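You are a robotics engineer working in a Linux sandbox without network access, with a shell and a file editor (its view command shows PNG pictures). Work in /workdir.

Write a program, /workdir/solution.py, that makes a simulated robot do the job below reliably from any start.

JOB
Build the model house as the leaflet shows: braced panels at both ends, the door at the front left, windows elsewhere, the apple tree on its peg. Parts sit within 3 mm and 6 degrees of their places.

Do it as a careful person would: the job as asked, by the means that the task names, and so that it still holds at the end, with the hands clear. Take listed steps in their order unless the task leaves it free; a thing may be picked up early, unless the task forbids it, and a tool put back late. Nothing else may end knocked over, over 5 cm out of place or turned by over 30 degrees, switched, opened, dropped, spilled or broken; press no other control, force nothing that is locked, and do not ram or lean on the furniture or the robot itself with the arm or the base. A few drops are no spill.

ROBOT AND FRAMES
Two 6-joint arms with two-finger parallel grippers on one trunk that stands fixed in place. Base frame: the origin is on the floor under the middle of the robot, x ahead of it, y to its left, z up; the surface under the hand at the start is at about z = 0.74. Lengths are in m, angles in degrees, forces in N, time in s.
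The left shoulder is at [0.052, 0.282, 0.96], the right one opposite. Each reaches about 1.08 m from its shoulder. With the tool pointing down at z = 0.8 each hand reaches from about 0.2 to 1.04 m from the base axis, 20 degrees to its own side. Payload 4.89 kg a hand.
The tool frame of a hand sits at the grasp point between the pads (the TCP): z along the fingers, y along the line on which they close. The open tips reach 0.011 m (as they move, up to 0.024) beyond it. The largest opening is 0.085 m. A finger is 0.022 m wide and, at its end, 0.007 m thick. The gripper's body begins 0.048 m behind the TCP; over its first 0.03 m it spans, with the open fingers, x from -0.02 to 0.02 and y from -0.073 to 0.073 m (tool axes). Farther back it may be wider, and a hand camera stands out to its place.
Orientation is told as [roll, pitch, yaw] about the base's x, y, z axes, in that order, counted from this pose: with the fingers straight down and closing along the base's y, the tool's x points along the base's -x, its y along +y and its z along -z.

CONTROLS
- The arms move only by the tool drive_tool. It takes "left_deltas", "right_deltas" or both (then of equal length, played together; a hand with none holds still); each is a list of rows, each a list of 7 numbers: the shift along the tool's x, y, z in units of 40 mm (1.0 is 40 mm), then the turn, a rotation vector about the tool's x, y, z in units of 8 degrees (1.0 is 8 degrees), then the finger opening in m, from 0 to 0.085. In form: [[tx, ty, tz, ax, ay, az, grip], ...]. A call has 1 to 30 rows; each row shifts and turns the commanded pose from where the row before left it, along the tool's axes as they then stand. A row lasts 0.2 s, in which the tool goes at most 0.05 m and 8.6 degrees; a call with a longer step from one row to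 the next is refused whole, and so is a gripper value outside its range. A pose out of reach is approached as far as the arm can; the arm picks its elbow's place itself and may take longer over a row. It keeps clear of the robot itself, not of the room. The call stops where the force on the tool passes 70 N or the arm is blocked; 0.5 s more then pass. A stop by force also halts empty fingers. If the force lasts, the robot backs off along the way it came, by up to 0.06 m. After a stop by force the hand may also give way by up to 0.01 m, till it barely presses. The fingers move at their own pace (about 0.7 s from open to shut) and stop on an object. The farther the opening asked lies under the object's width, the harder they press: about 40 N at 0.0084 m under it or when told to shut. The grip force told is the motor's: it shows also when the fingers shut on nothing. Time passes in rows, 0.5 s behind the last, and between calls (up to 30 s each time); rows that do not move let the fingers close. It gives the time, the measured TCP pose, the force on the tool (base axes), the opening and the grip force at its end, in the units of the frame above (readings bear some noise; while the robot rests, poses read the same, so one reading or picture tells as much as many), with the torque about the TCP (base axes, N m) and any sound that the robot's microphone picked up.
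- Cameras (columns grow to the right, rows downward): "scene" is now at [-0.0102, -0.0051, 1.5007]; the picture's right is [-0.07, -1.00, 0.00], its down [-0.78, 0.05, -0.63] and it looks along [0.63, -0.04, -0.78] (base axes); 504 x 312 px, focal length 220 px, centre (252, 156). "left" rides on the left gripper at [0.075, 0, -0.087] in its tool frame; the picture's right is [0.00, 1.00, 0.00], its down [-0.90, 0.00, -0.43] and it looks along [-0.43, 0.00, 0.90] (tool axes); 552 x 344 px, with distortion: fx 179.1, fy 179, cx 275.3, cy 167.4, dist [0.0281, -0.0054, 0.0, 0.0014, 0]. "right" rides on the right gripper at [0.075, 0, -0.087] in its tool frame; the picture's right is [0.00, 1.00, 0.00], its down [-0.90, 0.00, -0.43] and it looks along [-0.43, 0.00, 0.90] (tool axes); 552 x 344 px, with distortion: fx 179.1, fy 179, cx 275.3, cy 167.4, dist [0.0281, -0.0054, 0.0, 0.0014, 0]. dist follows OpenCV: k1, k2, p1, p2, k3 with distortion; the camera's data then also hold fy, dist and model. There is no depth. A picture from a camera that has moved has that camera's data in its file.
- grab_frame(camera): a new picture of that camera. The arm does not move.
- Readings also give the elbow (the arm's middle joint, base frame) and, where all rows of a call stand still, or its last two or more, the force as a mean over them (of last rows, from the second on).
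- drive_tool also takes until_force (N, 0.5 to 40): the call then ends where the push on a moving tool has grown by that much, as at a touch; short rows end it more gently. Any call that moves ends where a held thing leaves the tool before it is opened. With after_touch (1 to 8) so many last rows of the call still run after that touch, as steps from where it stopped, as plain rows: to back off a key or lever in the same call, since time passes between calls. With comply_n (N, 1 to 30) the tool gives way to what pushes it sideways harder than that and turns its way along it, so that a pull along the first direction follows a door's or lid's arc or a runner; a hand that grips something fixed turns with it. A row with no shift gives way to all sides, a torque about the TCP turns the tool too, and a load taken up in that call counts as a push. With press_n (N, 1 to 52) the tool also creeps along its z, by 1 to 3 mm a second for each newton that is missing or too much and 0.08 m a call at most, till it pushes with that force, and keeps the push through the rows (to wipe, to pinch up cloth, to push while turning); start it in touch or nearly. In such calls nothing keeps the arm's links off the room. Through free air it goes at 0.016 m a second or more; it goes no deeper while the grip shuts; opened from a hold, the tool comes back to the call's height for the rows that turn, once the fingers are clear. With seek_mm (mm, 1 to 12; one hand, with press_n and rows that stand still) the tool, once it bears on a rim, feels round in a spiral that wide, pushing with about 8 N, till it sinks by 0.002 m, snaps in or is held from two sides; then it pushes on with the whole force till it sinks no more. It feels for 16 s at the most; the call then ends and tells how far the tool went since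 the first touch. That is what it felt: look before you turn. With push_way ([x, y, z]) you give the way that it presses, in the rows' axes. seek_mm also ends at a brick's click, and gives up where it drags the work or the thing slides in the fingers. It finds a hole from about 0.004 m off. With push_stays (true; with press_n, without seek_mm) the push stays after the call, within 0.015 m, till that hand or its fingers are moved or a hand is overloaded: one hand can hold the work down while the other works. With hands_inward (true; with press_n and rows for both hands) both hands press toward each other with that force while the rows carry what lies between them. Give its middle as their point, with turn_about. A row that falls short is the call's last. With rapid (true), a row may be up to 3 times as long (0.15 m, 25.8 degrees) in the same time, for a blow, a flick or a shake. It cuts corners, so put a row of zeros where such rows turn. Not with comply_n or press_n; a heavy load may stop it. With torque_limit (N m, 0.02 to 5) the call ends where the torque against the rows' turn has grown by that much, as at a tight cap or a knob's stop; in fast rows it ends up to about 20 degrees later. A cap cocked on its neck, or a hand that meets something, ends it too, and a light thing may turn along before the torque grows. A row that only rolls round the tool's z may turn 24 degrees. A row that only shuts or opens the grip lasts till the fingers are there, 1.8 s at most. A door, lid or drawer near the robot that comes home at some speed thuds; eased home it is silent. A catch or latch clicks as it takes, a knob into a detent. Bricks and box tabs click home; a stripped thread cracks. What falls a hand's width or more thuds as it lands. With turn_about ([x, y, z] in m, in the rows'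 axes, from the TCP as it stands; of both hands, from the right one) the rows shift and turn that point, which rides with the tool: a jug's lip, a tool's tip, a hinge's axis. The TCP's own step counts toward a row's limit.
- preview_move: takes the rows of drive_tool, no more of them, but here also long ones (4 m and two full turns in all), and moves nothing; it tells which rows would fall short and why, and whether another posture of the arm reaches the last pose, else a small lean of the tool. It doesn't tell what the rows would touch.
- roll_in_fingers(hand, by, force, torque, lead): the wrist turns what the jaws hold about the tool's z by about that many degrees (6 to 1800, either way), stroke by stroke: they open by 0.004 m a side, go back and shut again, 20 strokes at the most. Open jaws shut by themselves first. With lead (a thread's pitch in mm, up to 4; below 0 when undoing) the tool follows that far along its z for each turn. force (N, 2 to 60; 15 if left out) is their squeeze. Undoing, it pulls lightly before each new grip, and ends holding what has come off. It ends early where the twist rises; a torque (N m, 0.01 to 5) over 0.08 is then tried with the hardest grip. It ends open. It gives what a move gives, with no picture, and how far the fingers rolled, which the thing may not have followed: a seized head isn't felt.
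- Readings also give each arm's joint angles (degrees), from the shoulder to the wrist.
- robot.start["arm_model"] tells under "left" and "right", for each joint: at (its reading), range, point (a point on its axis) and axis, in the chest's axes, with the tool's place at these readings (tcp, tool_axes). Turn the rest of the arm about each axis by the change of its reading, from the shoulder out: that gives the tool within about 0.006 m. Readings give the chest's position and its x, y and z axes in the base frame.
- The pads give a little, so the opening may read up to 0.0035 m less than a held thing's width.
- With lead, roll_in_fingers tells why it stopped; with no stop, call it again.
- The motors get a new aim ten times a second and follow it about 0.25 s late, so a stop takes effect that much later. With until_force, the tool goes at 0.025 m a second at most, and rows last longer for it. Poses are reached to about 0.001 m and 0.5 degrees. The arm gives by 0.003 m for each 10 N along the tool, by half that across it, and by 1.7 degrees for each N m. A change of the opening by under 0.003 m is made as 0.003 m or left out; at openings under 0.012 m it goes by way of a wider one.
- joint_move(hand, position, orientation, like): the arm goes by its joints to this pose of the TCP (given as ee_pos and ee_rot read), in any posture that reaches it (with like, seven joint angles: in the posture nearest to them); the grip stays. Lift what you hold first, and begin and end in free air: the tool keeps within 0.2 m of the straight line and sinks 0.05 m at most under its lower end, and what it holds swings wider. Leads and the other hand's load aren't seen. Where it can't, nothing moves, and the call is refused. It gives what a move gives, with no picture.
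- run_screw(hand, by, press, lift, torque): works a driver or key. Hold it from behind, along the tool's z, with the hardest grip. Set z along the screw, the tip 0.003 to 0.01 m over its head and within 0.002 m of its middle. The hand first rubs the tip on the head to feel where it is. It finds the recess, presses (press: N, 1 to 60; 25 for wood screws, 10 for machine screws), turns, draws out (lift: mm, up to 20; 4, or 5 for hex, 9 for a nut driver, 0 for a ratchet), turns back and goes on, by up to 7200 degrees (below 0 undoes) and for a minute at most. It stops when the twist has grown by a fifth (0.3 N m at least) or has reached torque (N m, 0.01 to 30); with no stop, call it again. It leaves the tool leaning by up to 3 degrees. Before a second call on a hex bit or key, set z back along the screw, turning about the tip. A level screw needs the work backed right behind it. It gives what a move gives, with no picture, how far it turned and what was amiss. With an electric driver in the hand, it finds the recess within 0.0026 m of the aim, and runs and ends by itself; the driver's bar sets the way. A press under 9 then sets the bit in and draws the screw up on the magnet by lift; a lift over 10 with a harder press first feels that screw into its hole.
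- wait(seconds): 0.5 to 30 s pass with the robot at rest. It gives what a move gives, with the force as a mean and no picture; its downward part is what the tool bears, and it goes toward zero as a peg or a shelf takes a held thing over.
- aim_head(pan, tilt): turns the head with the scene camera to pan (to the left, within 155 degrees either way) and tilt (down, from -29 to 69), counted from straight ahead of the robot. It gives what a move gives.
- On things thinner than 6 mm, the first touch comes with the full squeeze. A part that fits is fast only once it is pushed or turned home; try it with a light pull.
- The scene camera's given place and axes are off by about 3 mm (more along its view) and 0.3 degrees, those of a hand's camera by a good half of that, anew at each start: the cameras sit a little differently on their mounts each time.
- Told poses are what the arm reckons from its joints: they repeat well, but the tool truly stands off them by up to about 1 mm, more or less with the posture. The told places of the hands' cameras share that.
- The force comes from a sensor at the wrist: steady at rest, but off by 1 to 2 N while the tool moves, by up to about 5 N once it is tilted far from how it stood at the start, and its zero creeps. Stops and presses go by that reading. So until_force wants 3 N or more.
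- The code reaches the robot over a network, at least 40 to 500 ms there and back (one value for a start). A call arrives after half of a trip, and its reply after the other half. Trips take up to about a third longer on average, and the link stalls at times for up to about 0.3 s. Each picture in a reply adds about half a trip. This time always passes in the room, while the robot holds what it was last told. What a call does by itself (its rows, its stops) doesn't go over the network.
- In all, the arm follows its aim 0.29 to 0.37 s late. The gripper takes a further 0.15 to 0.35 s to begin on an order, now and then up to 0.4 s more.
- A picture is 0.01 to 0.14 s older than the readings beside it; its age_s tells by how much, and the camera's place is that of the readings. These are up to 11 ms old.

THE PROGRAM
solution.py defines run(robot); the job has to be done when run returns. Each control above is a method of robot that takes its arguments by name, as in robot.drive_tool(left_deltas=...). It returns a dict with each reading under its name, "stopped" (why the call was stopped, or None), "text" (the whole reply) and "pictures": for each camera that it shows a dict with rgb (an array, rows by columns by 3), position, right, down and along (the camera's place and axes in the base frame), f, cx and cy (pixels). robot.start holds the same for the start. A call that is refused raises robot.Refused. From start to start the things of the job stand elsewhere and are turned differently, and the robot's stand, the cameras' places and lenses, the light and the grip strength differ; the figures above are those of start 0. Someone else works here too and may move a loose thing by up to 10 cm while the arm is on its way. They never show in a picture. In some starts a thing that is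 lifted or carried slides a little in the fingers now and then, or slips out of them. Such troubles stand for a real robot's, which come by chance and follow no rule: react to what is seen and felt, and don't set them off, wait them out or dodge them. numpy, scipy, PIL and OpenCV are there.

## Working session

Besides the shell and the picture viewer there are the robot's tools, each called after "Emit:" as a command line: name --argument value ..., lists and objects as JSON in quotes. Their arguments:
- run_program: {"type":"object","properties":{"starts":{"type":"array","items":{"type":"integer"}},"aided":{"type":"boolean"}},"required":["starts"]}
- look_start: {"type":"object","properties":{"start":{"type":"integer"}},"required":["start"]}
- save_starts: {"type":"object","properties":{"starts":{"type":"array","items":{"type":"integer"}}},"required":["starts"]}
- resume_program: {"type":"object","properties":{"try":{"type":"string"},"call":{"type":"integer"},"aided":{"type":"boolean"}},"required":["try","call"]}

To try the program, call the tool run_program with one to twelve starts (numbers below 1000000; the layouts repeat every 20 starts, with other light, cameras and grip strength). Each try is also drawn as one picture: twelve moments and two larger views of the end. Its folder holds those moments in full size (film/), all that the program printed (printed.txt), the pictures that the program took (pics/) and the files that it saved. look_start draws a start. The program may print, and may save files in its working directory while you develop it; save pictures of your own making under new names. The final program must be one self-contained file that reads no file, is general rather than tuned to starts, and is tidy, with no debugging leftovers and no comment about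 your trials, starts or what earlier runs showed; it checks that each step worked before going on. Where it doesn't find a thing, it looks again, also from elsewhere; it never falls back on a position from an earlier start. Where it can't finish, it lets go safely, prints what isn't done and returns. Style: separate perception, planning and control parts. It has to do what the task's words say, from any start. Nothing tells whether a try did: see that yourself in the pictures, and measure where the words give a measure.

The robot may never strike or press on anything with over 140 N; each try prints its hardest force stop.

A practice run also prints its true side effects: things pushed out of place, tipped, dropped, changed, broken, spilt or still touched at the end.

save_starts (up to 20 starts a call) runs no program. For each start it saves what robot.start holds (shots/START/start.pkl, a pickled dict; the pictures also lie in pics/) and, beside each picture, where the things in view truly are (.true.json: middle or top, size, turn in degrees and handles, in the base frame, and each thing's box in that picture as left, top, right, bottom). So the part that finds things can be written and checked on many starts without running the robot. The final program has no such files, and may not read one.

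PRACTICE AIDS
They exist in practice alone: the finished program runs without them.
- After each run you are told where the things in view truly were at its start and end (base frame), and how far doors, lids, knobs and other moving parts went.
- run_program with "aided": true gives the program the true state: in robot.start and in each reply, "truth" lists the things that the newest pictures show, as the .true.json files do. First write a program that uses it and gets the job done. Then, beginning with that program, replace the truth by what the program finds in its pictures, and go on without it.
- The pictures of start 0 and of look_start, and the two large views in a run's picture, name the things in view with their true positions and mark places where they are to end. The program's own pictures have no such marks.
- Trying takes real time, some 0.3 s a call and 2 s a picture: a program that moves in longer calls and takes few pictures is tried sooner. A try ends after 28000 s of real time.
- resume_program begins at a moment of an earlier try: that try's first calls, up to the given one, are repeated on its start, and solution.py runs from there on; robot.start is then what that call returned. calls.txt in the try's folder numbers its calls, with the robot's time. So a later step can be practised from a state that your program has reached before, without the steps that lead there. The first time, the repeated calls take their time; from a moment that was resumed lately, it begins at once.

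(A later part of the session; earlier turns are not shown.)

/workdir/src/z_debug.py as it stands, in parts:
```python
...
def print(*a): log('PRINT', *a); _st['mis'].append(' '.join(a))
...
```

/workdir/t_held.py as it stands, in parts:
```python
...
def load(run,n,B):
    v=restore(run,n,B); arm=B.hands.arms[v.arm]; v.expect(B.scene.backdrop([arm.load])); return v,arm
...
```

```bash
cd /workdir; cat src/d2_planning.py; cat src/d_kinematics.py
```

```text
WIDEST = 0.085
FLYING_HEIGHT = TABLE_Z + 0.105
HOVER = 0.018
SEATED = 0.002
MOST_LEAN = 61.0
SPHERE = 0.063 * unit(np.array([p for p in itertools.product((-1, 0, 1), (-1, 0, 1), (-1, 0)) if any(p)]))


def hand_at(opening):
    return hand_shape(round(float(np.clip(opening, 0, WIDEST)), 3))


def hand_cloud(opening):
    return np.vstack([hand_at(opening).cloud, CAMERA_HOUSING.cloud])


EMPTY_HAND = np.vstack([hand_cloud(opening) for opening in (0, 0.03, 0.06, WIDEST)])


def spine(joints):
    """Points along the links between some joints."""
    return np.linspace(joints[:-1], joints[1:], 5).reshape(-1, 3)


def arm_cloud(joints):
    """Points on the underside of the forearm and the wrist."""
    return (spine(joints[2:])[:, None] + SPHERE).reshape(-1, 3)


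def trunk_gap(joints):
    """How far the wrist's joints stay from the line between the shoulders, seen from above."""
    x, y, _ = joints[3:].T
    return np.hypot(x, np.maximum(np.abs(y) - 0.2, 0)).min()


def backed(tool, way):
    """The pose drawn back along the fingers."""
    return shifted(tool, -way * tool[:3, 2])


class Grip:
    """A way to hold a part: the tool's pose in the part's frame, and the width between the pads.

    contact is the middle of the patch where the pads bear, in the tool's frame.
    """

    PAD = np.array([(x, 0, z) for x in np.arange(-10, 11, 2.5) for z in -np.arange(1, 34, 2.5)]) * MM

    def __init__(self, shape, pose, width=0.0, contact=(0, 0, 0), cost=0.0):
        self.shape, self.pose, self.width, self.contact, self.cost = shape, pose, width, contact, cost
        self.opening = min(width + 0.012, WIDEST)

    def retreat(self):
        """How far the hand has to draw back for its fingers to be well clear of the part."""
        points = carry(inverse(self.pose), self.shape.cloud)
        near = points[np.abs(points[:, 0]) < 0.014, 2]
        return finger_tip(self.width) * MM - near.min() + 0.018

    def fits(self):
        """Whether nothing but the pads touches the part, also on the way in."""
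        poses = [self.pose, backed(self.pose, 0.5 * self.retreat)]
        return (all(self.shape.gap(carry(p, hand_cloud(self.opening))).min() > MM for p in poses)
                and self.shape.gap(carry(self.pose, hand_cloud(self.width + 0.002))).min() > 0.3 * MM)


@functools.cache
def grips_of(kind):
    """All grips of a kind in which both pads bear on it; a shallow bite, small contact and long leverage cost more."""
    shape, grips = kind.shape, []
    for way, width, aims in kind.jaws:
        first = -Z if abs(way[2]) < 0.1 else X
        tip = finger_tip(width) * MM
        pad = Grip.PAD + tip * Z
        for angle, sign in itertools.product(range(0, 360, 15), (1, -1)):
            fingers = turn(way, angle) @ first
            rotation = np.column_stack([np.cross(sign * way, fingers), sign * way, fingers])
            choices = [(rank, bite) for rank in range(len(aims)) for bite in (3, 6, 10, 16)]
            poses = frames([rotation] * len(choices), [aims[i] + (bite * MM - tip) * fingers for i, bite in choices])
            bearing = np.all([shape.gap(carry(poses, pad + side * (width / 2 - 1.6 * MM) * Y)) < 0
                              for side in (-1, 1)], axis=0)
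            for (rank, bite), pose, cells in zip(choices, poses, bearing):
                if cells.sum() >= 2:
                    contact = pad[cells].mean(0)
                    lever = (carry(inverse(pose), shape.balance) - contact)[[0, 2]]
                    cost = 3 / np.sqrt(cells.sum()) + np.linalg.norm(lever * (25, 4)) + 0.1 * rank + 4 / bite ** 2
                    grips.append(Grip(shape, pose, width, contact, cost))
    return grips


class Move:
    """A planned move of a part: which arm holds it how, where it is to go, and the move that takes over there."""

    def __init__(self, arm, grip, goal, then=None):
        self.arm, self.grip, self.goal, self.then = arm, grip, goal, then


@functools.cache
def hands_agree(one, two):
    """Whether two hands can have these grips on one part, and each come and go while the other holds."""
    for still, moving in ((one, two), (two, one)):
        body = Shape(hand_at(still.width).solids + CAMERA_HOUSING.solids)
        for way in (0, 0.015, 0.04):
            points = carry(inverse(still.pose) @ backed(moving.pose, way), hand_cloud(moving.opening))
            if body.gap(points).min() < 0.007:
                return False
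    return True


class Planner:
    """Finds grips, places and paths that keep the hands clear of everything in the scene."""

    def __init__(self, scene, arms):
        self.scene, self.arms = scene, arms
        self.parked = {arm.sign: spine(arm.linkage.posture(arm.home)[1]) for arm in arms}
        self.failures = collections.Counter()

    @staticmethod
    def hand_fits(relief, grip, tool):
        """Whether the hand has room to come in, close and open at a pose."""
        wide = hand_cloud(grip.opening)
        return (relief.clearance(carry(tool, hand_cloud(grip.width))) > 1.3 * MM
                and all(relief.clearance(carry(backed(tool, share * grip.retreat), wide)) > 1.3 * MM
                        for share in (0, 0.3, 0.6, 1)))

    def reaches(self, arm, relief, tools):
        """The last joint's angle if the arm can take all of these poses while the other is parked, else None."""
        postures = [arm.linkage.posture(tool) for tool in tools]
        if any(p is None or abs(p[0]) > 168 or relief.clearance(arm_cloud(p[1])) < 0.005 or trunk_gap(p[1]) < 0.14
               or cdist(spine(p[1]), self.parked[-arm.sign]).min() < 0.21 for p in postures):
            return None
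        return postures[0][0]

    def works(self, arm, relief, grip, pose, hover=0.0):
        """The last joint's angle if an arm can take or leave a part at a pose, else None."""
        tool = pose @ grip.pose
        lift = max(0.06, hover + 0.02)
        return self.reaches(arm, relief, [tool, backed(tool, grip.retreat), raised(tool, lift)])

    def takes(self, part, relief, most_lean=MOST_LEAN):
        """The grips with which a part can be taken where it lies, best first, with their costs."""
        grips = grips_of(part.kind)
        leans = lean_of(part.pose @ np.array([g.pose for g in grips]))
        costs = np.array([g.cost + 0.15 * self.failures[part, g] ** 2 for g in grips]) + leans / 60
        for i in np.argsort(costs, kind="stable"):
            if leans[i] <= most_lean and self.hand_fits(relief, grips[i], part.pose @ grips[i].pose) and grips[i].fits:
                yield grips[i], costs[i]

    def leaves(self, arm, relief, grip, goals, hover, most_lean=MOST_LEAN):
        """The goals at which an arm can leave a part: each with its lean and the last joint's angle."""
        tools = goals @ grip.pose
        for goal, tool, lean in zip(goals, tools, lean_of(tools)):
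            roll = self.works(arm, relief, grip, goal, hover) if lean <= most_lean else None
            if roll is not None and self.hand_fits(relief, grip, tool):
                yield goal, lean, roll

    def direct(self, part, goals, hover=0.0, most_lean=MOST_LEAN):
        """The best move of a part to one of the goals with one hand, or None."""
        relief = self.scene.relief(self.scene.with_load(part)).widened(0.002)
        best, least = None, np.inf
        for grip, cost in self.takes(part, relief):
            if cost > least - 0.4:
                break
            for arm in self.arms:
                first = self.works(arm, relief, grip, part.pose)
                if first is None:
                    continue
                stretch = np.linalg.norm(part.middle() - arm.linkage.foot) + 0.1 * self.failures[part, arm]
                for goal, lean, roll in self.leaves(arm, relief, grip, goals, hover, most_lean):
                    sight = np.linspace(goal[:3, 3], carry(goal @ grip.pose, CAMERA_AT), 30) + hover * UP
                    total = (cost + lean / 60 + abs(roll - first) / 250 + abs(roll) / 1000 + stretch
                             + np.linalg.norm(goal[:2, 3] - part.pose[:2, 3]) + 0.5 * (relief.clearance(sight) < -MM))
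                    if total < least:
                        best, least = Move(arm, grip, goal), total
        return best

    def spots(self, part, count=3, near=None):
        """Free places on the table for a part: near a point, or else near the part and toward the base."""
        scene = self.scene
        grid = np.dstack(np.meshgrid(np.arange(0.2, 0.9, 0.01), np.arange(-0.7, 0.7, 0.01), TABLE_Z))
        taken = scene.relief([part]).widened(0.005).level(grid) > TABLE_Z + MM
        room = 0.01 * cv2.distanceTransform(np.uint8(~taken), cv2.DIST_L2, 5) - part.shape.radius
        edge = within(scene.table, grid) - part.shape.radius
        away = np.linalg.norm(grid - part.middle(), axis=2)
        costs = (0.7 * away + np.linalg.norm(grid - scene.base.middle(), axis=2) if near is None
                 else np.linalg.norm(grid - near, axis=2))
        costs += 8 * np.maximum(0.075 - room, 0) + 8 * np.maximum(0.09 - edge, 0)
        costs[(room < 0.015) | (edge < 0.02) | (scene.stands(part) & (away < 0.1))] = np.inf
        spots = []
        while len(spots) < count and np.isfinite(costs.min()):
            spots.append(grid[np.unravel_index(costs.argmin(), costs.shape)])
            costs[np.linalg.norm(grid - spots[-1], axis=2) < 0.09] = np.inf
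        return spots

    @staticmethod
    def lying_at(shape, rest, spots):
        """Poses of a shape in one of its rests, on the spots and turned all ways."""
        centred = shifted(rest, -carry(rest, shape.middle) * (1, 1, 0))
        return np.array([upright(*spot, yaw) @ centred for spot in spots for yaw in range(0, 360, 30)])

    def meeting(self, part, first, second, spots):
        """A pose in the air at which one move's hand can pass a part to the other's, or None."""
        right, left = (m.grip.pose[:3, 2] for m in sorted((first, second), key=lambda m: m.arm.sign))
        down, side = unit(right + left), unit(right - left)
        level = np.array([np.cross(side, -down), side, -down])
        relief = self.scene.relief([part]).widened(0.015)
        cloud = np.vstack([carry(m.grip.pose, hand_cloud(m.grip.opening)) for m in (first, second)]
                          + [part.shape.cloud])
        for lift, spot, tilt, yaw in itertools.product((0.03, 0.08), spots, (0, -20, -40, 20), (0, 25, -25)):
            rotation = turn(Z, yaw) @ turn(Y, tilt) @ level
            pose = frame(rotation, spot - rotation @ part.shape.middle)
            pose = raised(pose, lift - relief.clearance(carry(pose, cloud)))
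            if all(self.reaches(m.arm, relief, [backed(pose @ m.grip.pose, way) for way in (0, m.grip.retreat + 0.08)])
                   is not None for m in (first, second)):
                return pose
        return None

    def handover(self, part, goals):
        """The best move of a part to one of the goals in which one hand passes it to the other, or None."""
        relief = self.scene.relief([part]).widened(0.002)
        firsts = [(Move(arm, grip, None), cost + 0.1 * self.failures[part, arm])
                  for grip, cost in itertools.islice(self.takes(part, relief), 40)
                  for arm in self.arms if self.works(arm, relief, grip, part.pose) is not None]
        if not firsts:
            return None
        seconds = list(self.takes(Thing(part.shape, goals[0], part.kind), Relief([], TABLE_Z)))
        pairs = [(one + two + 0.15 * self.failures[part, grip] ** 2, first, grip)
                 for first, one in firsts for grip, two in seconds
                 if -0.72 < first.grip.pose[:3, 2] @ grip.pose[:3, 2] < 0.1]
        spots = self.spots(part, near=np.array([0.5, 0, TABLE_Z]))
        for _, first, grip in sorted(pairs, key=lambda pair: pair[0])[:4000]:
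            if hands_agree(first.grip, grip):
                arm = next(a for a in self.arms if a is not first.arm)
                ends = list(self.leaves(arm, relief, grip, goals, 0.0))
                second = ends and Move(arm, grip, min(ends, key=lambda end: abs(end[2]))[0])
                place = self.meeting(part, first, second, spots) if ends else None
                if place is not None:
                    return Move(first.arm, first.grip, place, second)
        return None

    def uprighting(self, part):
        """A move that stands a part up in the open, with one hand or with both; or None."""
        standing = self.lying_at(part.shape, part.shape.rests[0], self.spots(part))
        return (self.direct(part, standing) or self.handover(part, standing)) if len(standing) else None

    def stopover(self, part, goals):
        """The best move of a part to one of the goals from which it can then be stood up, or None."""
        start = part.pose
        while len(goals) and (move := self.direct(part, goals)):
            part.pose = move.goal
            onward = self.uprighting(part)
            part.pose = start
            if onward:
                return move
            goals = goals[[turn_between(goal, move.goal) > 1 for goal in goals]]
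        return None

    def rearrangement(self, part):
        """A move that stands a part up in the open or, failing that, lays it there ready for that; or None."""
        move = self.uprighting(part)
        if move or self.scene.stands(part) or self.failures[part, "laid"] > 3:
            return move
        spots = self.spots(part, near=np.array([0.55, np.clip(part.middle()[1], -0.3, 0.3), TABLE_Z]))
        for rest in sorted(part.shape.rests[1:], key=lambda r: -r[2, :3] @ part.pose[2, :3]):
            move = self.stopover(part, self.lying_at(part.shape, rest, spots))
            if move:
                self.failures[part, "laid"] += 1
                return move
        return None

    def resting_place(self, arm):
        """Where an arm can set its load down, upright if its grip allows; or None."""
        part = arm.load
        relief, spots = self.scene.relief([part]).widened(0.002), self.spots(part)
        for rest in part.shape.rests if spots else ():
            ends = list(self.leaves(arm, relief, arm.grip, self.lying_at(part.shape, rest, spots), 0.0))
            if ends:
                return min(ends, key=lambda end: np.linalg.norm(end[0] - part.pose))[0]
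        return None

    def blocker(self, part):
        """The part to take away first so that there is room to grip another one, or None."""
        scene = self.scene
        near = [p for p in scene.parts if p is not part and p.pose is not None
                and np.linalg.norm(p.middle() - part.middle()) < 0.1 + p.shape.radius]
        grips = [g for g, _ in itertools.islice(self.takes(part, scene.relief([part, *near]).widened(0.002)), 60)]
        hindered = {grip: [] for grip in grips}
        for other in near:
            relief = Relief([other], TABLE_Z).widened(0.002)
            for grip in grips:
                if not self.hand_fits(relief, grip, part.pose @ grip.pose):
                    hindered[grip] += [p for p in scene.with_load(other) if p not in hindered[grip]]
        fewest = min(filter(None, hindered.values()), key=len, default=[])
        return max((p for p in fewest if len(scene.with_load(p)) == 1), key=lambda p: p.middle()[2], default=None)

    def dragging(self, part):
        """A move in which shut fingers bear on top of a part and draw it toward free room, or None."""
        relief, tried = self.scene.relief([part]).widened(0.002), self.failures[part, "dragged"]
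        points, normals = carry(part.pose, part.shape.skin[0]), part.shape.skin[1] @ part.pose[:3, :3].T
        crest = Relief([part], TABLE_Z).widened(0.004).level(points)
        tops = points[(normals[:, 2] > 0.5) & (points[:, 2] > crest - 0.004)]
        tops = tops[np.argsort(np.linalg.norm(tops - carry(part.pose, part.shape.balance), axis=1))]
        crowd = copy.copy(relief)
        crowd.heights = cv2.blur(cv2.blur(relief.heights, (81, 81)), (81, 81))
        ends = [part.middle() + 0.04 * turn(UP, angle) @ X for angle in range(0, 360, 30)]
        ends = sorted((end for end in ends if within(self.scene.table, end) > 0.05),
                      key=lambda end: crowd.level(end) + 0.05 * np.linalg.norm(end - (0.5, 0, TABLE_Z)))
        fingers = frame(position=-finger_tip(0) * MM * Z)
        turned = [(0, lean, yaw) for lean in (0, 20, -20, 35, -35) for yaw in range(0, 360, 30)]
        for end, angles, top in itertools.product(ends[tried // 2:][:4], turned, tops[::1 + len(tops) // 8]):
            tool, way = tool_pose(top, angles) @ fingers, end - part.middle()
            path = [raised(tool, 0.03), tool, shifted(tool, way / 2), shifted(tool, way)]
            if tried < 6 and all(relief.clearance(carry(pose, hand_cloud(0))) > 0.002 for pose in path):
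                for arm in self.arms:
                    if self.reaches(arm, relief, path) is not None:
                        return Move(arm, Grip(part.shape, tool), shifted(part.pose, way))
        return None

    def airspace(self, without=(), more=()):
        """The relief that a hand keeps above in flight; a missing thing may lie on top of anything."""
        relief = self.scene.relief(without, more).widened(0.012)
        size = 1.4 * max((thing.shape.radius for thing in self.scene.missing()), default=0)
        if size:
            piled = np.minimum(relief.widened(size / 3).heights + size, TABLE_Z + 0.25)
            relief.heights = np.maximum(relief.heights, piled)
        return relief

    def aloft(self, arm, relief, tool):
        """The pose raised until the empty hand is well clear; None if the arm can't take it."""
        tool = raised(tool, max(0, 0.022 - relief.clearance(carry(tool, EMPTY_HAND))))
        return None if self.reaches(arm, relief, [tool]) is None else tool

    def side_view(self, arm, tool):
        """A pose that is turned crosswise to another one, for a second look at what lies below it; or None."""
        relief = self.airspace()
        poses = [self.aloft(arm, relief, tool @ upright(yaw=angle)) for angle in (-80, 80)]
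        roll = (arm.linkage.posture(tool) or [0])[0]
        poses = [pose for pose in poses if pose is not None and abs(arm.linkage.posture(pose)[0] - roll) < 120]
        return min(poses, key=lambda pose: turn_between(pose, arm.pose), default=None)

    def viewpoints(self, arm, point, distance, yaws=(45, 135, -135, -45), lean=12):
        """Poses from which an arm's camera sees a point from several sides, above the fingers."""
        relief = self.airspace()
        x, y, _ = point - arm.linkage.foot
        sight = turn(Y, -12) @ Z
        for yaw in sorted(yaws):
            rotation = turn(UP, np.degrees(np.arctan2(y, x)) + yaw) @ turn(Y, -lean) @ TOOL_DOWN
            tool = self.aloft(arm, relief, frame(rotation, point - rotation @ (distance * sight + CAMERA_AT)))
            if tool is not None:
                yield tool

    def route(self, arm, goal, others=()):
        """The way to a pose: straight up, across above everything on the way, and straight down."""
        start, cloud, floor = arm.pose, EMPTY_HAND, FLYING_HEIGHT
        if arm.load:
            cloud, floor = np.vstack([hand_cloud(arm.width), carry(arm.hold, arm.load.shape.cloud)]), TABLE_Z + 0.035
        relief = self.airspace([arm.load], others)
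        rolls = [(arm.linkage.posture(pose) or [0])[0] for pose in (start, goal)]
        first, last = (pose @ upright(yaw=roll) for pose, roll in zip((start, goal), rolls))
        across = np.linalg.norm(goal[:2, 3] - start[:2, 3])
        turning = turn_between(first, last) + abs(rolls[1] - rolls[0])
        count = 1 + int(max(across / 0.018, turning / 4))
        poses = [blend(first, last, s) @ upright(yaw=-np.interp(s, (0, 1), rolls))
                 for s in np.linspace(0, 1, count + 1)]
        heights = []
        for pose in poses:
            points, posture = carry(pose, cloud), arm.linkage.posture(pose)
            clearances = [relief.clearance(points) - 0.022, points[:, 2].min() - floor]
            if posture:
                clearances.append(relief.clearance(arm_cloud(posture[1])) - 0.02)
            heights.append(pose[2, 3] - min(0, *clearances))
        steps = np.abs(np.arange(count + 1)[:, None] - np.arange(count + 1))
        heights = (np.array(heights) - 0.015 * np.maximum(steps - 1, 0)).max(1)
        flight = [raised(pose, height - pose[2, 3]) for pose, height in zip(poses, heights)]
        return [flight[0], *flight[:-1:2], flight[-1], flight[-1], goal]


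# =============================================================================
# Planning
# =============================================================================

TOOL_DOWN = np.diag([-1.0, 1.0, -1.0])


def tool_pose(position, angles):
    """The tool's pose from its position and its roll, pitch and yaw."""
    return frame(Rotation.from_euler("xyz", angles, degrees=True).as_matrix() @ TOOL_DOWN, position)


def lean_of(tool):
    """Angle between the fingers and straight down, for one pose or many."""
    return np.degrees(np.arccos(np.clip(-tool[..., 2, 2], -1, 1)))


class Linkage:
    """An arm's geometry, for finding its elbow-up posture at a pose of the tool."""

    def __init__(self, model, chest):
        points, side = np.array(model["point"]) + chest, np.array(model["axis"][1])
        fingers = np.array(model["tool_axes"][2])
        tcp = np.array(model["tcp"]) + chest
        flat = points - np.outer((points - points[0]) @ side, side)
        self.foot = points[0]
        self.offsets = (points[[1, 4, 5]] - points[0]) @ side
        self.upper, self.fore = np.linalg.norm(flat[3] - flat[1]), np.linalg.norm(flat[4] - flat[3])
        self.hand = (tcp - points[5]) @ fingers
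        self.neck = np.linalg.norm(tcp - self.hand * fingers - points[5])

    def posture(self, tool):
        """The last joint's angle and the places of the joints; None if the pose is out of reach."""
        wrist = tool[:3, 3] - self.hand * tool[:3, 2]
        x, y, _ = wrist - self.foot
        if np.hypot(x, y) < 0.2:
            return None
        heading = np.arctan2(y, x) - np.arcsin(self.offsets[2] / np.hypot(x, y))
        ahead = np.array([np.cos(heading), np.sin(heading), 0])
        side = np.cross(UP, ahead)
        neck = np.cross(tool[:3, 2], side)
        if np.linalg.norm(neck) < 0.35:
            return None
        knuckle = wrist - self.neck * unit(neck)
        out, rise = (knuckle - self.foot) @ ahead, (knuckle - self.foot) @ UP
        span = np.hypot(out, rise)
        if not 0.2 < span < self.upper + self.fore - 0.005:
            return None
        slope = np.arctan2(rise, out) + np.arccos(
            (self.upper ** 2 + span ** 2 - self.fore ** 2) / (2 * self.upper * span))
        elbow = self.foot + self.upper * (np.cos(slope) * ahead + np.sin(slope) * UP)
        upper_side, fore_side, wrist_side = self.offsets[:, None] * side
        joints = [self.foot + upper_side, elbow + upper_side, elbow + fore_side,
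                  knuckle - wrist_side + fore_side, knuckle, wrist, wrist + 0.1 * tool[:3, 2]]
        return np.degrees(np.arctan2(-side @ tool[:3, 0], side @ tool[:3, 1])), np.array(joints)
```

```bash
cd /workdir; ls runs/026_start3019/pics | tail -130 | tr '\n' ' '; cat runs/026_start3019/pics/$(ls runs/026_start3019/pics | grep json | tail -1)
```

```text
496_left.json 496_left.png 498_left.json 498_left.png 500_left.json 500_left.png 503_left.json 503_left.png 505_left.json 505_left.png 507_left.json 507_left.png 509_left.json 509_left.png 513_left.json 513_left.png 515_left.json 515_left.png 517_left.json 517_left.png 519_left.json 519_left.png 521_left.json 521_left.png 524_left.json 524_left.png 526_left.json 526_left.png 532_left.json 532_left.png 537_left.json 537_left.png 542_left.json 542_left.png 551_left.json 551_left.png 553_left.json 553_left.png 555_left.json 555_left.png 557_left.json 557_left.png 561_left.json 561_left.png 563_left.json 563_left.png 565_left.json 565_left.png 567_left.json 567_left.png 569_left.json 569_left.png 571_left.json 571_left.png 584_left.json 584_left.png 586_left.json 586_left.png 588_left.json 588_left.png 590_left.json 590_left.png 593_left.json 593_left.png 595_left.json 595_left.png 597_left.json 597_left.png 599_left.json 599_left.png 602_left.json 602_left.png 604_left.json 604_left.png 607_left.json 607_left.png 609_left.json 609_left.png 611_left.json 611_left.png 613_left.json 613_left.png 618_left.json 618_left.png 622_left.json 622_left.png 624_left.json 624_left.png 626_left.json 626_left.png 631_left.json 631_left.png 635_left.json 635_left.png 638_left.json 638_left.png 641_left.json 641_left.png 643_left.json 643_left.png 648_left.json 648_left.png 653_left.json 653_left.png 657_right.json 657_right.png 659_right.json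 659_right.png 661_right.json 661_right.png 663_right.json 663_right.png 666_left.json 666_left.png 669_left.json 669_left.png 671_left.json 671_left.png 677_left.json 677_left.png 682_left.json 682_left.png 686_right.json 686_right.png 688_right.json 688_right.png 690_right.json 690_right.png 692_right.json 692_right.png {"position": [0.6938, -0.0507, 1.0649], "right": [-0.0841, -0.9964, -0.0003], "down": [-0.6336, 0.0533, 0.7718], "along": [-0.769, 0.0651, -0.6359], "f": 179.1, "cx": 275.3, "cy": 167.4, "fy": 179.0, "dist": [0.0281, -0.0054, 0.0, 0.0014, 0], "model": "radial", "age_s": 0.09}
```

```bash
cd /workdir; python - <<'E'
import cv2, json, numpy as np
ns=[565,567,569,571,584,586,588,590,593]
ims=[]
for n in ns:
    im=cv2.imread(f'runs/026_start3019/pics/{n}_left.png')
    j=json.load(open(f'runs/026_start3019/pics/{n}_left.json'))
    print(n,j['position'],j['along'])
    cv2.putText(im,str(n),(5,20),0,0.7,(0,0,255),2)
    ims.append(im)
cv2.imwrite('v/m.png',np.vstack([np.hstack(ims[i:i+3]) for i in (0,3,6)]))
E
sed -n 545,600p runs/026_start3019/calls.txt | tr '\n' ';'; ls runs/026_start3019/film; grep -c grab runs/026_start3019/calls.txt; grep grab runs/026_start3019/calls.txt | tail -50 | awk '{print $1}' | tr '\n' ' '
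```

```text
565 [0.6082, 0.0236, 0.9642] [0.5927, 0.1516, -0.7911]
567 [0.7178, -0.0407, 0.9887] [-0.1551, 0.5861, -0.7953]
569 [0.6293, 0.0801, 0.9491] [0.3689, -0.2327, -0.8999]
571 [0.7183, 0.1167, 0.8892] [-0.1446, -0.4478, -0.8824]
584 [0.8024, 0.0636, 0.986] [-0.5938, -0.1449, -0.7914]
586 [0.6681, 0.1449, 0.9861] [0.1513, -0.5921, -0.7916]
588 [0.5896, 0.01, 0.9871] [0.5853, 0.149, -0.797]
590 [0.7223, -0.069, 1.0128] [-0.1464, 0.5935, -0.7914]
593 [0.7825, 0.0745, 0.9518] [-0.5934, -0.1588, -0.7891]
545 1329.8 s drive_tool;546 1330.1 s grab_frame;547 1343.0 s drive_tool;548 1346.1 s drive_tool;549 1346.3 s grab_frame;550 1351.0 s drive_tool;551 1351.3 s grab_frame;552 1356.2 s drive_tool;553 1356.4 s grab_frame;554 1361.1 s drive_tool;555 1361.4 s grab_frame;556 1373.1 s drive_tool;557 1373.3 s grab_frame;558 1377.8 s drive_tool;559 1378.0 s grab_frame;560 1379.5 s drive_tool;561 1381.9 s drive_tool;562 1383.4 s drive_tool;563 1387.3 s drive_tool;564 1387.5 s grab_frame;565 1391.3 s drive_tool;566 1392.8 s drive_tool;567 1393.8 s drive_tool;568 1394.1 s grab_frame;569 1399.5 s drive_tool;570 1399.7 s grab_frame;571 1404.0 s drive_tool;572 1404.3 s grab_frame;573 1405.7 s drive_tool;574 1407.8 s drive_tool;575 1409.5 s drive_tool;576 1413.7 s drive_tool;577 1413.9 s grab_frame;578 1417.4 s drive_tool;579 1418.9 s drive_tool;580 1420.0 s drive_tool;581 1420.3 s grab_frame;582 1422.5 s drive_tool;583 1426.2 s drive_tool;584 1426.4 s grab_frame;585 1430.8 s drive_tool;586 1431.1 s grab_frame;587 1435.4 s drive_tool;588 1435.7 s grab_frame;589 1437.2 s drive_tool;590 1439.7 s drive_tool;591 1441.2 s drive_tool;592 1445.5 s drive_tool;593 1445.8 s grab_frame;594 1448.1 s drive_tool;595 1450.2 s drive_tool;596 1451.7 s drive_tool;597 1453.0 s drive_tool;598 1453.2 s grab_frame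;599 1459.5 s drive_tool;600 1467.5 s drive_tool;00_0s.png
01_41s.png
02_122s.png
03_181s.png
04_262s.png
05_364s.png
06_510s.png
07_701s.png
08_973s.png
09_1146s.png
10_1356s.png
11_1578s.png
203
486 491 500 502 504 506 509 511 513 515 517 519 531 533 535 537 540 542 544 546 549 551 553 555 557 559 564 568 570 572 577 581 584 586 588 593 598 602 604 606 608 611 613 615 621 626 630 632 634 636 
```

View /workdir/v/m.png

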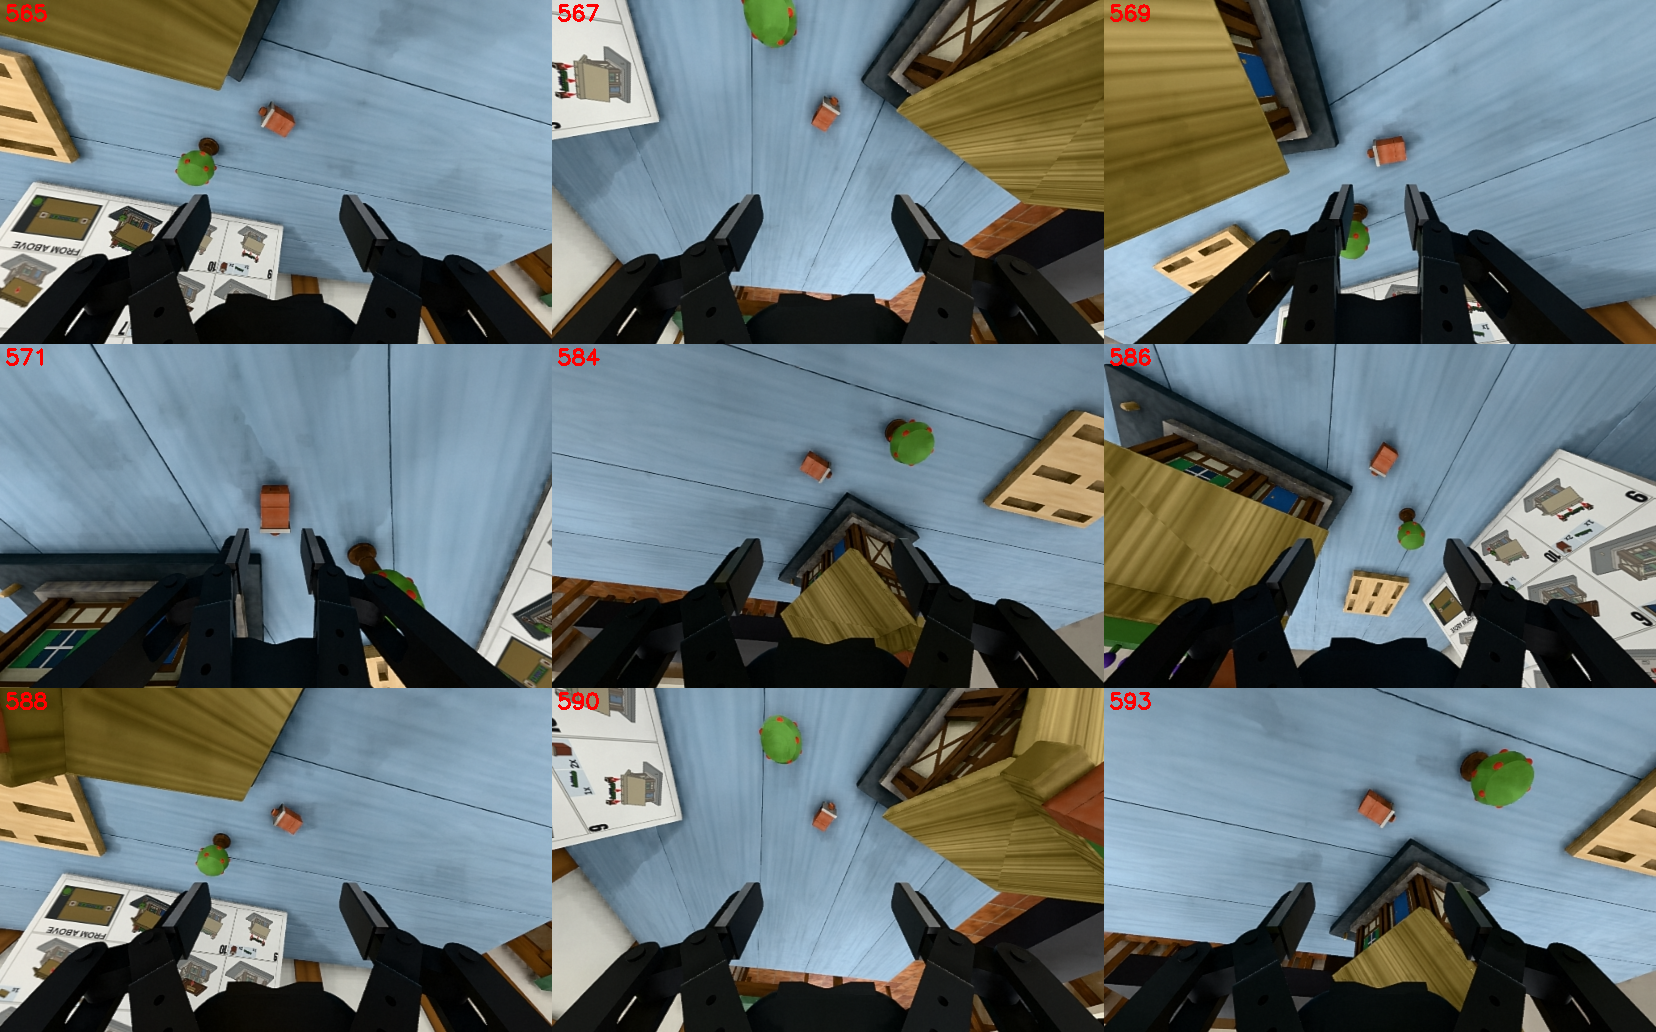

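```bash
cd /workdir; cp solution.py v/final4.py; cat > solution.py <<'E'
def run(robot):
    print(robot.start["text"])
    print("stopped:", robot.start.get("stopped"))
    robot.grab_frame(camera="scene")
    robot.grab_frame(camera="left")
    robot.grab_frame(camera="right")
E
```

```text
(no output)
```

Emit:
resume_program --try "026_start3019" --call 523

```text
start 3019: the program ran to its end; ended at 1271 s after 3 calls; force stops 0; side effects: mh chimney0 is still touched; picture: runs/027_start3019/film.png
truly, at the start (base frame, m): slate base middle [0.514, -0.034, 0.755], turned 161.0 degrees; grooved post middle [0.845, -0.03, 0.783], turned 21.0 degrees; grooved post middle [0.518, -0.221, 0.783], turned 6.0 degrees; grooved post middle [0.441, -0.247, 0.783], turned -149.0 degrees; grooved post middle [0.786, -0.453, 0.783], turned 130.0 degrees; grooved post middle [0.825, -0.178, 0.783], turned 69.0 degrees; grooved post middle [0.435, -0.351, 0.783], turned 111.0 degrees; braced panel middle [0.765, -0.35, 0.779], turned -90.0 degrees; braced panel middle [0.815, -0.26, 0.779], turned -90.0 degrees; window panel middle [0.815, -0.35, 0.779], turned -90.0 degrees; window panel middle [0.715, -0.35, 0.779], turned -90.0 degrees; window panel middle [0.765, -0.26, 0.779], turned -90.0 degrees; door panel middle [0.715, -0.26, 0.779], turned -90.0 degrees; loft floor middle [0.515, 0.236, 0.752], turned 29.0 degrees; gable middle [0.656, -0.426, 0.771], turned -81.0 degrees; gable middle [0.752, -0.535, 0.771], turned -65.0 degrees
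truly, at the end (base frame, m): slate base middle [0.514, -0.034, 0.755], turned 161.0 degrees; grooved post middle [0.615, -0.028, 0.801], turned -19.0 degrees; grooved post middle [0.591, -0.1, 0.801], turned -19.0 degrees; grooved post middle [0.519, -0.076, 0.801], turned -109.0 degrees; grooved post middle [0.471, 0.021, 0.801], turned 162.0 degrees; grooved post middle [0.543, -0.003, 0.801], turned 71.0 degrees; grooved post middle [0.447, -0.051, 0.801], turned 162.0 degrees; braced panel middle [0.458, -0.015, 0.803], turned -109.0 degrees; window panel middle [0.506, 0.009, 0.803], turned -18.0 degrees; window panel middle [0.483, -0.063, 0.803], turned -19.0 degrees; window panel middle [0.555, -0.087, 0.803], turned -18.0 degrees; door panel middle [0.579, -0.016, 0.803], turned -19.0 degrees; loft floor middle [0.531, -0.039, 0.849], turned -18.0 degrees; thatched roof middle [0.53, -0.039, 0.889], turned 162.0 degrees; chimney middle [0.673, 0.109, 0.761], turned 30.0 degrees; chimney middle [0.604, -0.063, 0.948], turned -18.0 degrees
clock: 1270.0
left_ee_pos: [0.6748, 0.104, 0.8009]
left_ee_rot: [0.1, -2.8, -59.9]
left_force: [2.2, -4.5, 9.9]
left_moment: [0.06, 0.22, 0.06]
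left_width: 0.0248
left_grasp_force: 33.5
left_joint angles: [15.3, 38.9, 0.0, 91.0, 132.0, 88.1, -44.6]
left_elbow: [0.316, 0.343, 1.2909]
right_ee_pos: [0.3295, -0.58, 1.1006]
right_ee_rot: [-0.1, 0.0, 0.2]
right_force: [-0.3, -0.1, 0.0]
right_moment: [0.06, -0.04, -0.01]
right_width: 0.0
right_grasp_force: 17.6
right_joint angles: [-55.9, -29.3, 0.0, 117.5, 88.2, 90.1, -56.1]
right_elbow: [-0.051, -0.2441, 1.3301]
left joints allow a turn about the tool's z of: [130.0, -220.0]
chest position: [-0.0001, -0.0002, 0.9601]
chest axes: [[1.0, 0.0, 0.0002], [0.0, 1.0, 0.0001], [-0.0002, -0.0001, 1.0]]
head pan, tilt: [2.2, 51.2]
stopped: None
```

```bash
cd /workdir; ls runs/027_start3019 runs/027_start3019/pics | tail -20; cat runs/027_start3019/printed.txt | head -5; cat runs/027_start3019/calls.txt | tail -8
```

```text
runs/027_start3019:
calls.txt
film
film.png
pics
printed.txt
solution.py

runs/027_start3019/pics:
577_scene.json
577_scene.png
578_left.json
578_left.png
579_right.json
579_right.png
clock: 1270.0
left_ee_pos: [0.6748, 0.104, 0.8009]
left_ee_rot: [0.1, -2.8, -59.9]
left_force: [2.2, -4.5, 9.9]
left_moment: [0.06, 0.22, 0.06]
519 1261.8 s grab_frame
520 1263.3 s drive_tool
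521 1265.6 s drive_tool
522 1267.1 s drive_tool
523 1270.0 s drive_tool
524 1270.3 s grab_frame
525 1270.7 s grab_frame
526 1271.0 s grab_frame
```

View /workdir/runs/027_start3019/film.png

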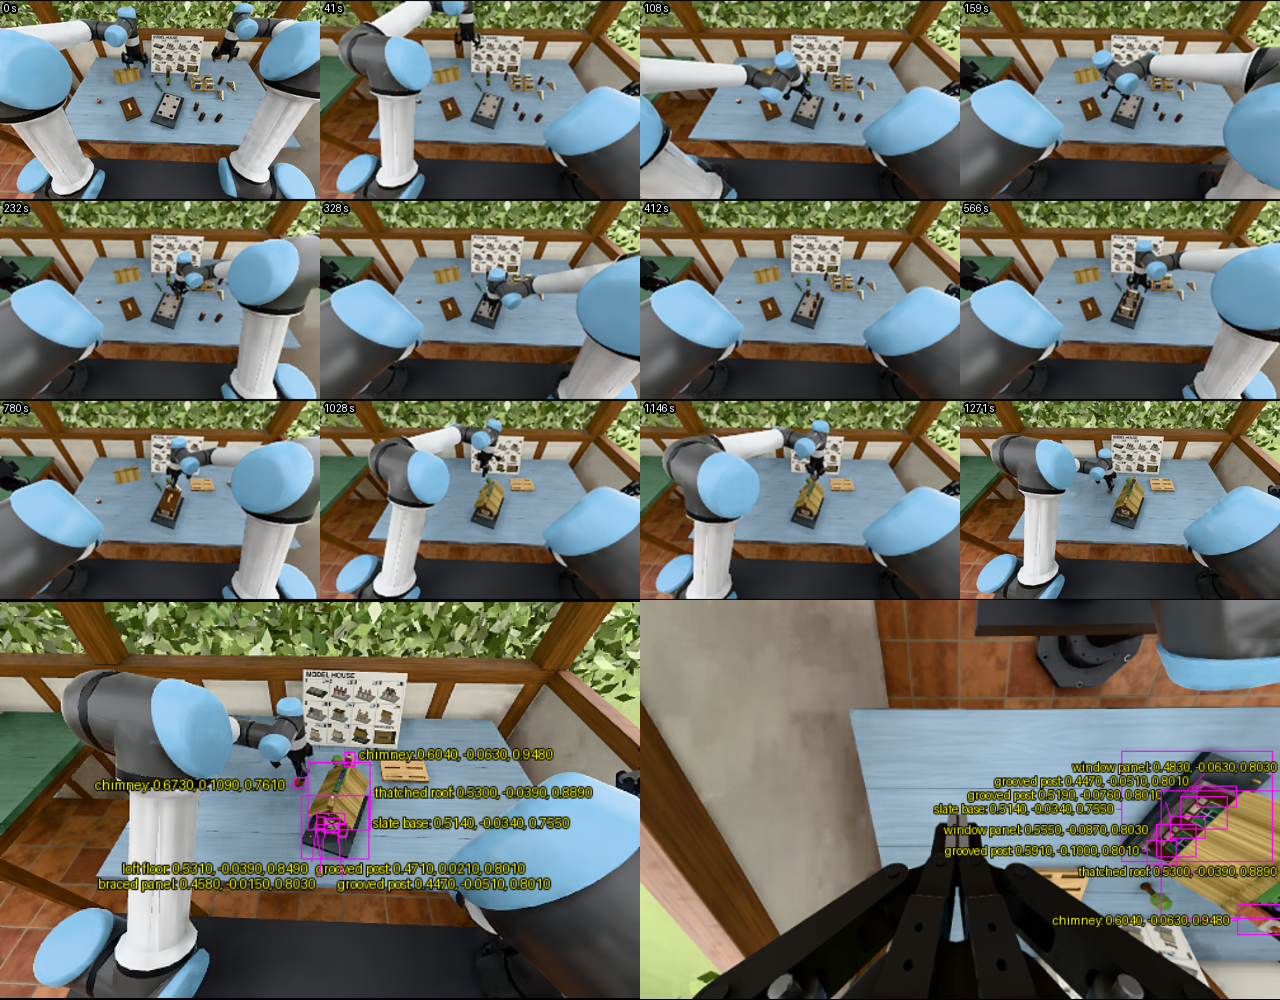

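```bash
cd /workdir; python - <<'E'
import cv2, numpy as np
a=cv2.imread('runs/027_start3019/pics/578_left.png'); b=cv2.imread('runs/027_start3019/pics/577_scene.png')
a=cv2.resize(a[100:300,150:400],None,fx=3.5,fy=3.5,interpolation=cv2.INTER_CUBIC)
b=cv2.resize(b[70:210,170:330],None,fx=5,fy=5,interpolation=cv2.INTER_CUBIC)
cv2.imwrite('v/m.png',np.hstack([a,b]))
E
grep -n "CHIMNEY\|chimney" src/b_kit.py; grep -n "def finger_tip" -A32 src/b_kit.py; grep -n "TABLE_Z =" src/*.py
```

```text
88:def chimney_shape():
133:CHIMNEY = Kind("chimney", chimney_shape(), 4, [(X, 24.5, [(0, 0, 27)]), (Y, 24.5, [(0, 0, 27)]),
158:    top = [Seat(RIDGE, 0, 0, 187.5, 7, [roof])] + [Seat(CHIMNEY, x, 0, 187.5, 9.5, [roof]) for x in (-78, 78)]
166:def finger_tip(opening):
167-    """How far the pads reach beyond the tool's point, in millimetres."""
168-    return min(24.0, 11.0 + np.sqrt(57.15 ** 2 - (opening / MM / 2 - 5.2) ** 2) - 43.3)
169-
170-
171-@functools.cache
172-def hand_shape(opening):
173-    """The gripper up to the wrist, in the tool's frame."""
174-    half, tip = opening / MM / 2, finger_tip(opening)
175-    knuckle = 62 + 11 * opening / 0.085
176-    solids = [box(40, 75, (-80, -48), BLACK), lathe([(40, -78), (40, -200)], BLACK)]
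177-    for s in (-1, 1):
178-        pad = [(half, tip), (half + 7, tip), (half + 8, tip - 38), (half, tip - 38)]
179-        link = [(half + 7, tip - 18), (half + 29, tip - 46), (half + 7, tip - 48)]
180-        inner = [(half + 2, tip - 38), (half + 16, tip - 46), (22, -85), (8, -78)]
181-        outer = [(half + 29, tip - 40), (half + 18, tip - 46), (knuckle, -78), (30, -100)]
182-        solids += [prism((-w, w), [(s * y, z) for y, z in outline], BLACK)
183-                   for w, outline in ((11, pad), (9, link), (20, inner), (12, outer))]
184-    return Shape(solids, spacing=0.006)
185-
186-
187-CAMERA_AT = np.array([0.075, 0.0, -0.087])
188-CAMERA_HOUSING = Shape([box((35, 97), 36, (-122, -74), BLACK)], spacing=0.006)
src/b_kit.py:7:TABLE_Z = 0.74
```

View /workdir/v/m.png

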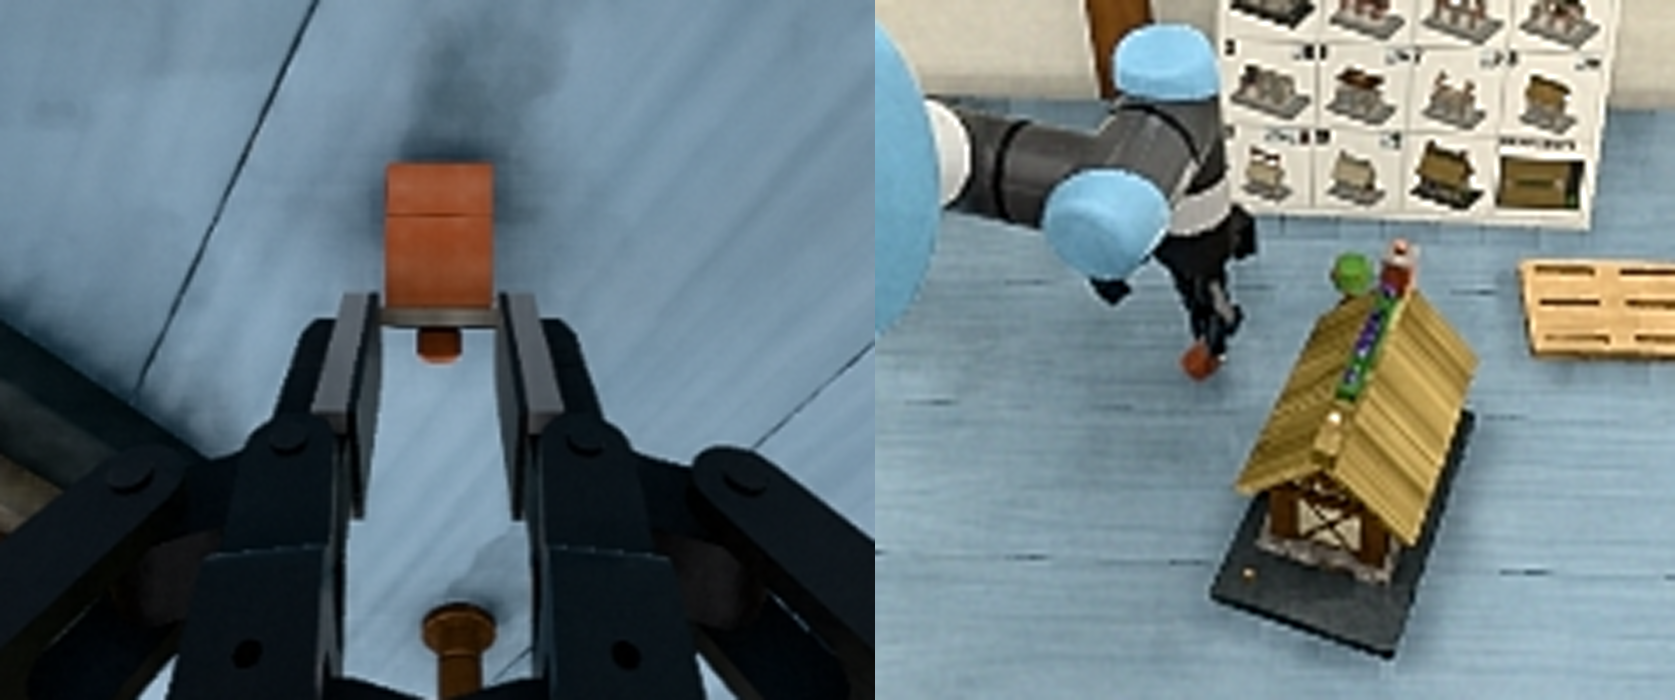

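Emit:
resume_program --try "026_start3019" --call 524

```text
start 3019: the program ran to its end; ended at 1273 s after 3 calls; force stops 0; side effects: mh chimney0 is still touched; picture: runs/028_start3019/film.png
truly, at the start (base frame, m): slate base middle [0.514, -0.034, 0.755], turned 161.0 degrees; grooved post middle [0.845, -0.03, 0.783], turned 21.0 degrees; grooved post middle [0.518, -0.221, 0.783], turned 6.0 degrees; grooved post middle [0.441, -0.247, 0.783], turned -149.0 degrees; grooved post middle [0.786, -0.453, 0.783], turned 130.0 degrees; grooved post middle [0.825, -0.178, 0.783], turned 69.0 degrees; grooved post middle [0.435, -0.351, 0.783], turned 111.0 degrees; braced panel middle [0.765, -0.35, 0.779], turned -90.0 degrees; braced panel middle [0.815, -0.26, 0.779], turned -90.0 degrees; window panel middle [0.815, -0.35, 0.779], turned -90.0 degrees; window panel middle [0.715, -0.35, 0.779], turned -90.0 degrees; window panel middle [0.765, -0.26, 0.779], turned -90.0 degrees; door panel middle [0.715, -0.26, 0.779], turned -90.0 degrees; loft floor middle [0.515, 0.236, 0.752], turned 29.0 degrees; gable middle [0.656, -0.426, 0.771], turned -81.0 degrees; gable middle [0.752, -0.535, 0.771], turned -65.0 degrees
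truly, at the end (base frame, m): slate base middle [0.514, -0.034, 0.755], turned 161.0 degrees; grooved post middle [0.615, -0.028, 0.801], turned -19.0 degrees; grooved post middle [0.591, -0.1, 0.801], turned -19.0 degrees; grooved post middle [0.519, -0.076, 0.801], turned -109.0 degrees; grooved post middle [0.471, 0.021, 0.801], turned 162.0 degrees; grooved post middle [0.543, -0.003, 0.801], turned 71.0 degrees; grooved post middle [0.447, -0.051, 0.801], turned 162.0 degrees; braced panel middle [0.458, -0.015, 0.803], turned -109.0 degrees; window panel middle [0.506, 0.009, 0.803], turned -18.0 degrees; window panel middle [0.483, -0.063, 0.803], turned -19.0 degrees; window panel middle [0.555, -0.087, 0.803], turned -18.0 degrees; door panel middle [0.579, -0.016, 0.803], turned -19.0 degrees; loft floor middle [0.531, -0.039, 0.849], turned -18.0 degrees; thatched roof middle [0.53, -0.039, 0.889], turned 162.0 degrees; chimney middle [0.673, 0.11, 0.76], turned 30.0 degrees; chimney middle [0.604, -0.063, 0.948], turned -18.0 degrees
clock: 1271.5
left_ee_pos: [0.6752, 0.1041, 0.7999]
left_ee_rot: [0.4, -2.8, -60.2]
left_force: [0.4, -1.4, 0.8]
left_moment: [0.15, 0.03, 0.04]
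left_width: 0.0248
left_grasp_force: 33.4
left_joint angles: [15.4, 39.0, 0.0, 91.1, 132.4, 88.3, -44.7]
left_elbow: [0.316, 0.342, 1.2899]
right_ee_pos: [0.3297, -0.58, 1.1006]
right_ee_rot: [-0.1, 0.0, 0.2]
right_force: [-0.4, -0.1, 0.1]
right_moment: [0.05, -0.04, 0.0]
right_width: 0.0
right_grasp_force: 17.6
right_joint angles: [-55.9, -29.3, 0.0, 117.5, 88.2, 90.1, -56.1]
right_elbow: [-0.051, -0.2441, 1.3301]
left joints allow a turn about the tool's z of: [130.0, -220.0]
chest position: [0.0001, -0.0001, 0.9601]
chest axes: [[1.0, 0.0, 0.0], [0.0, 1.0, 0.0], [0.0, 0.0, 1.0]]
head pan, tilt: [2.2, 51.2]
stopped in row 1 (left hand): the force on the tool changed by as much as was asked; the commanded pose now lies on the row's line, as far along as the tool got
stopped: stopped in row 1 (left hand): the force on the tool changed by as much as was asked; the commanded pose now lies on the row's line, as far along as the tool got
```

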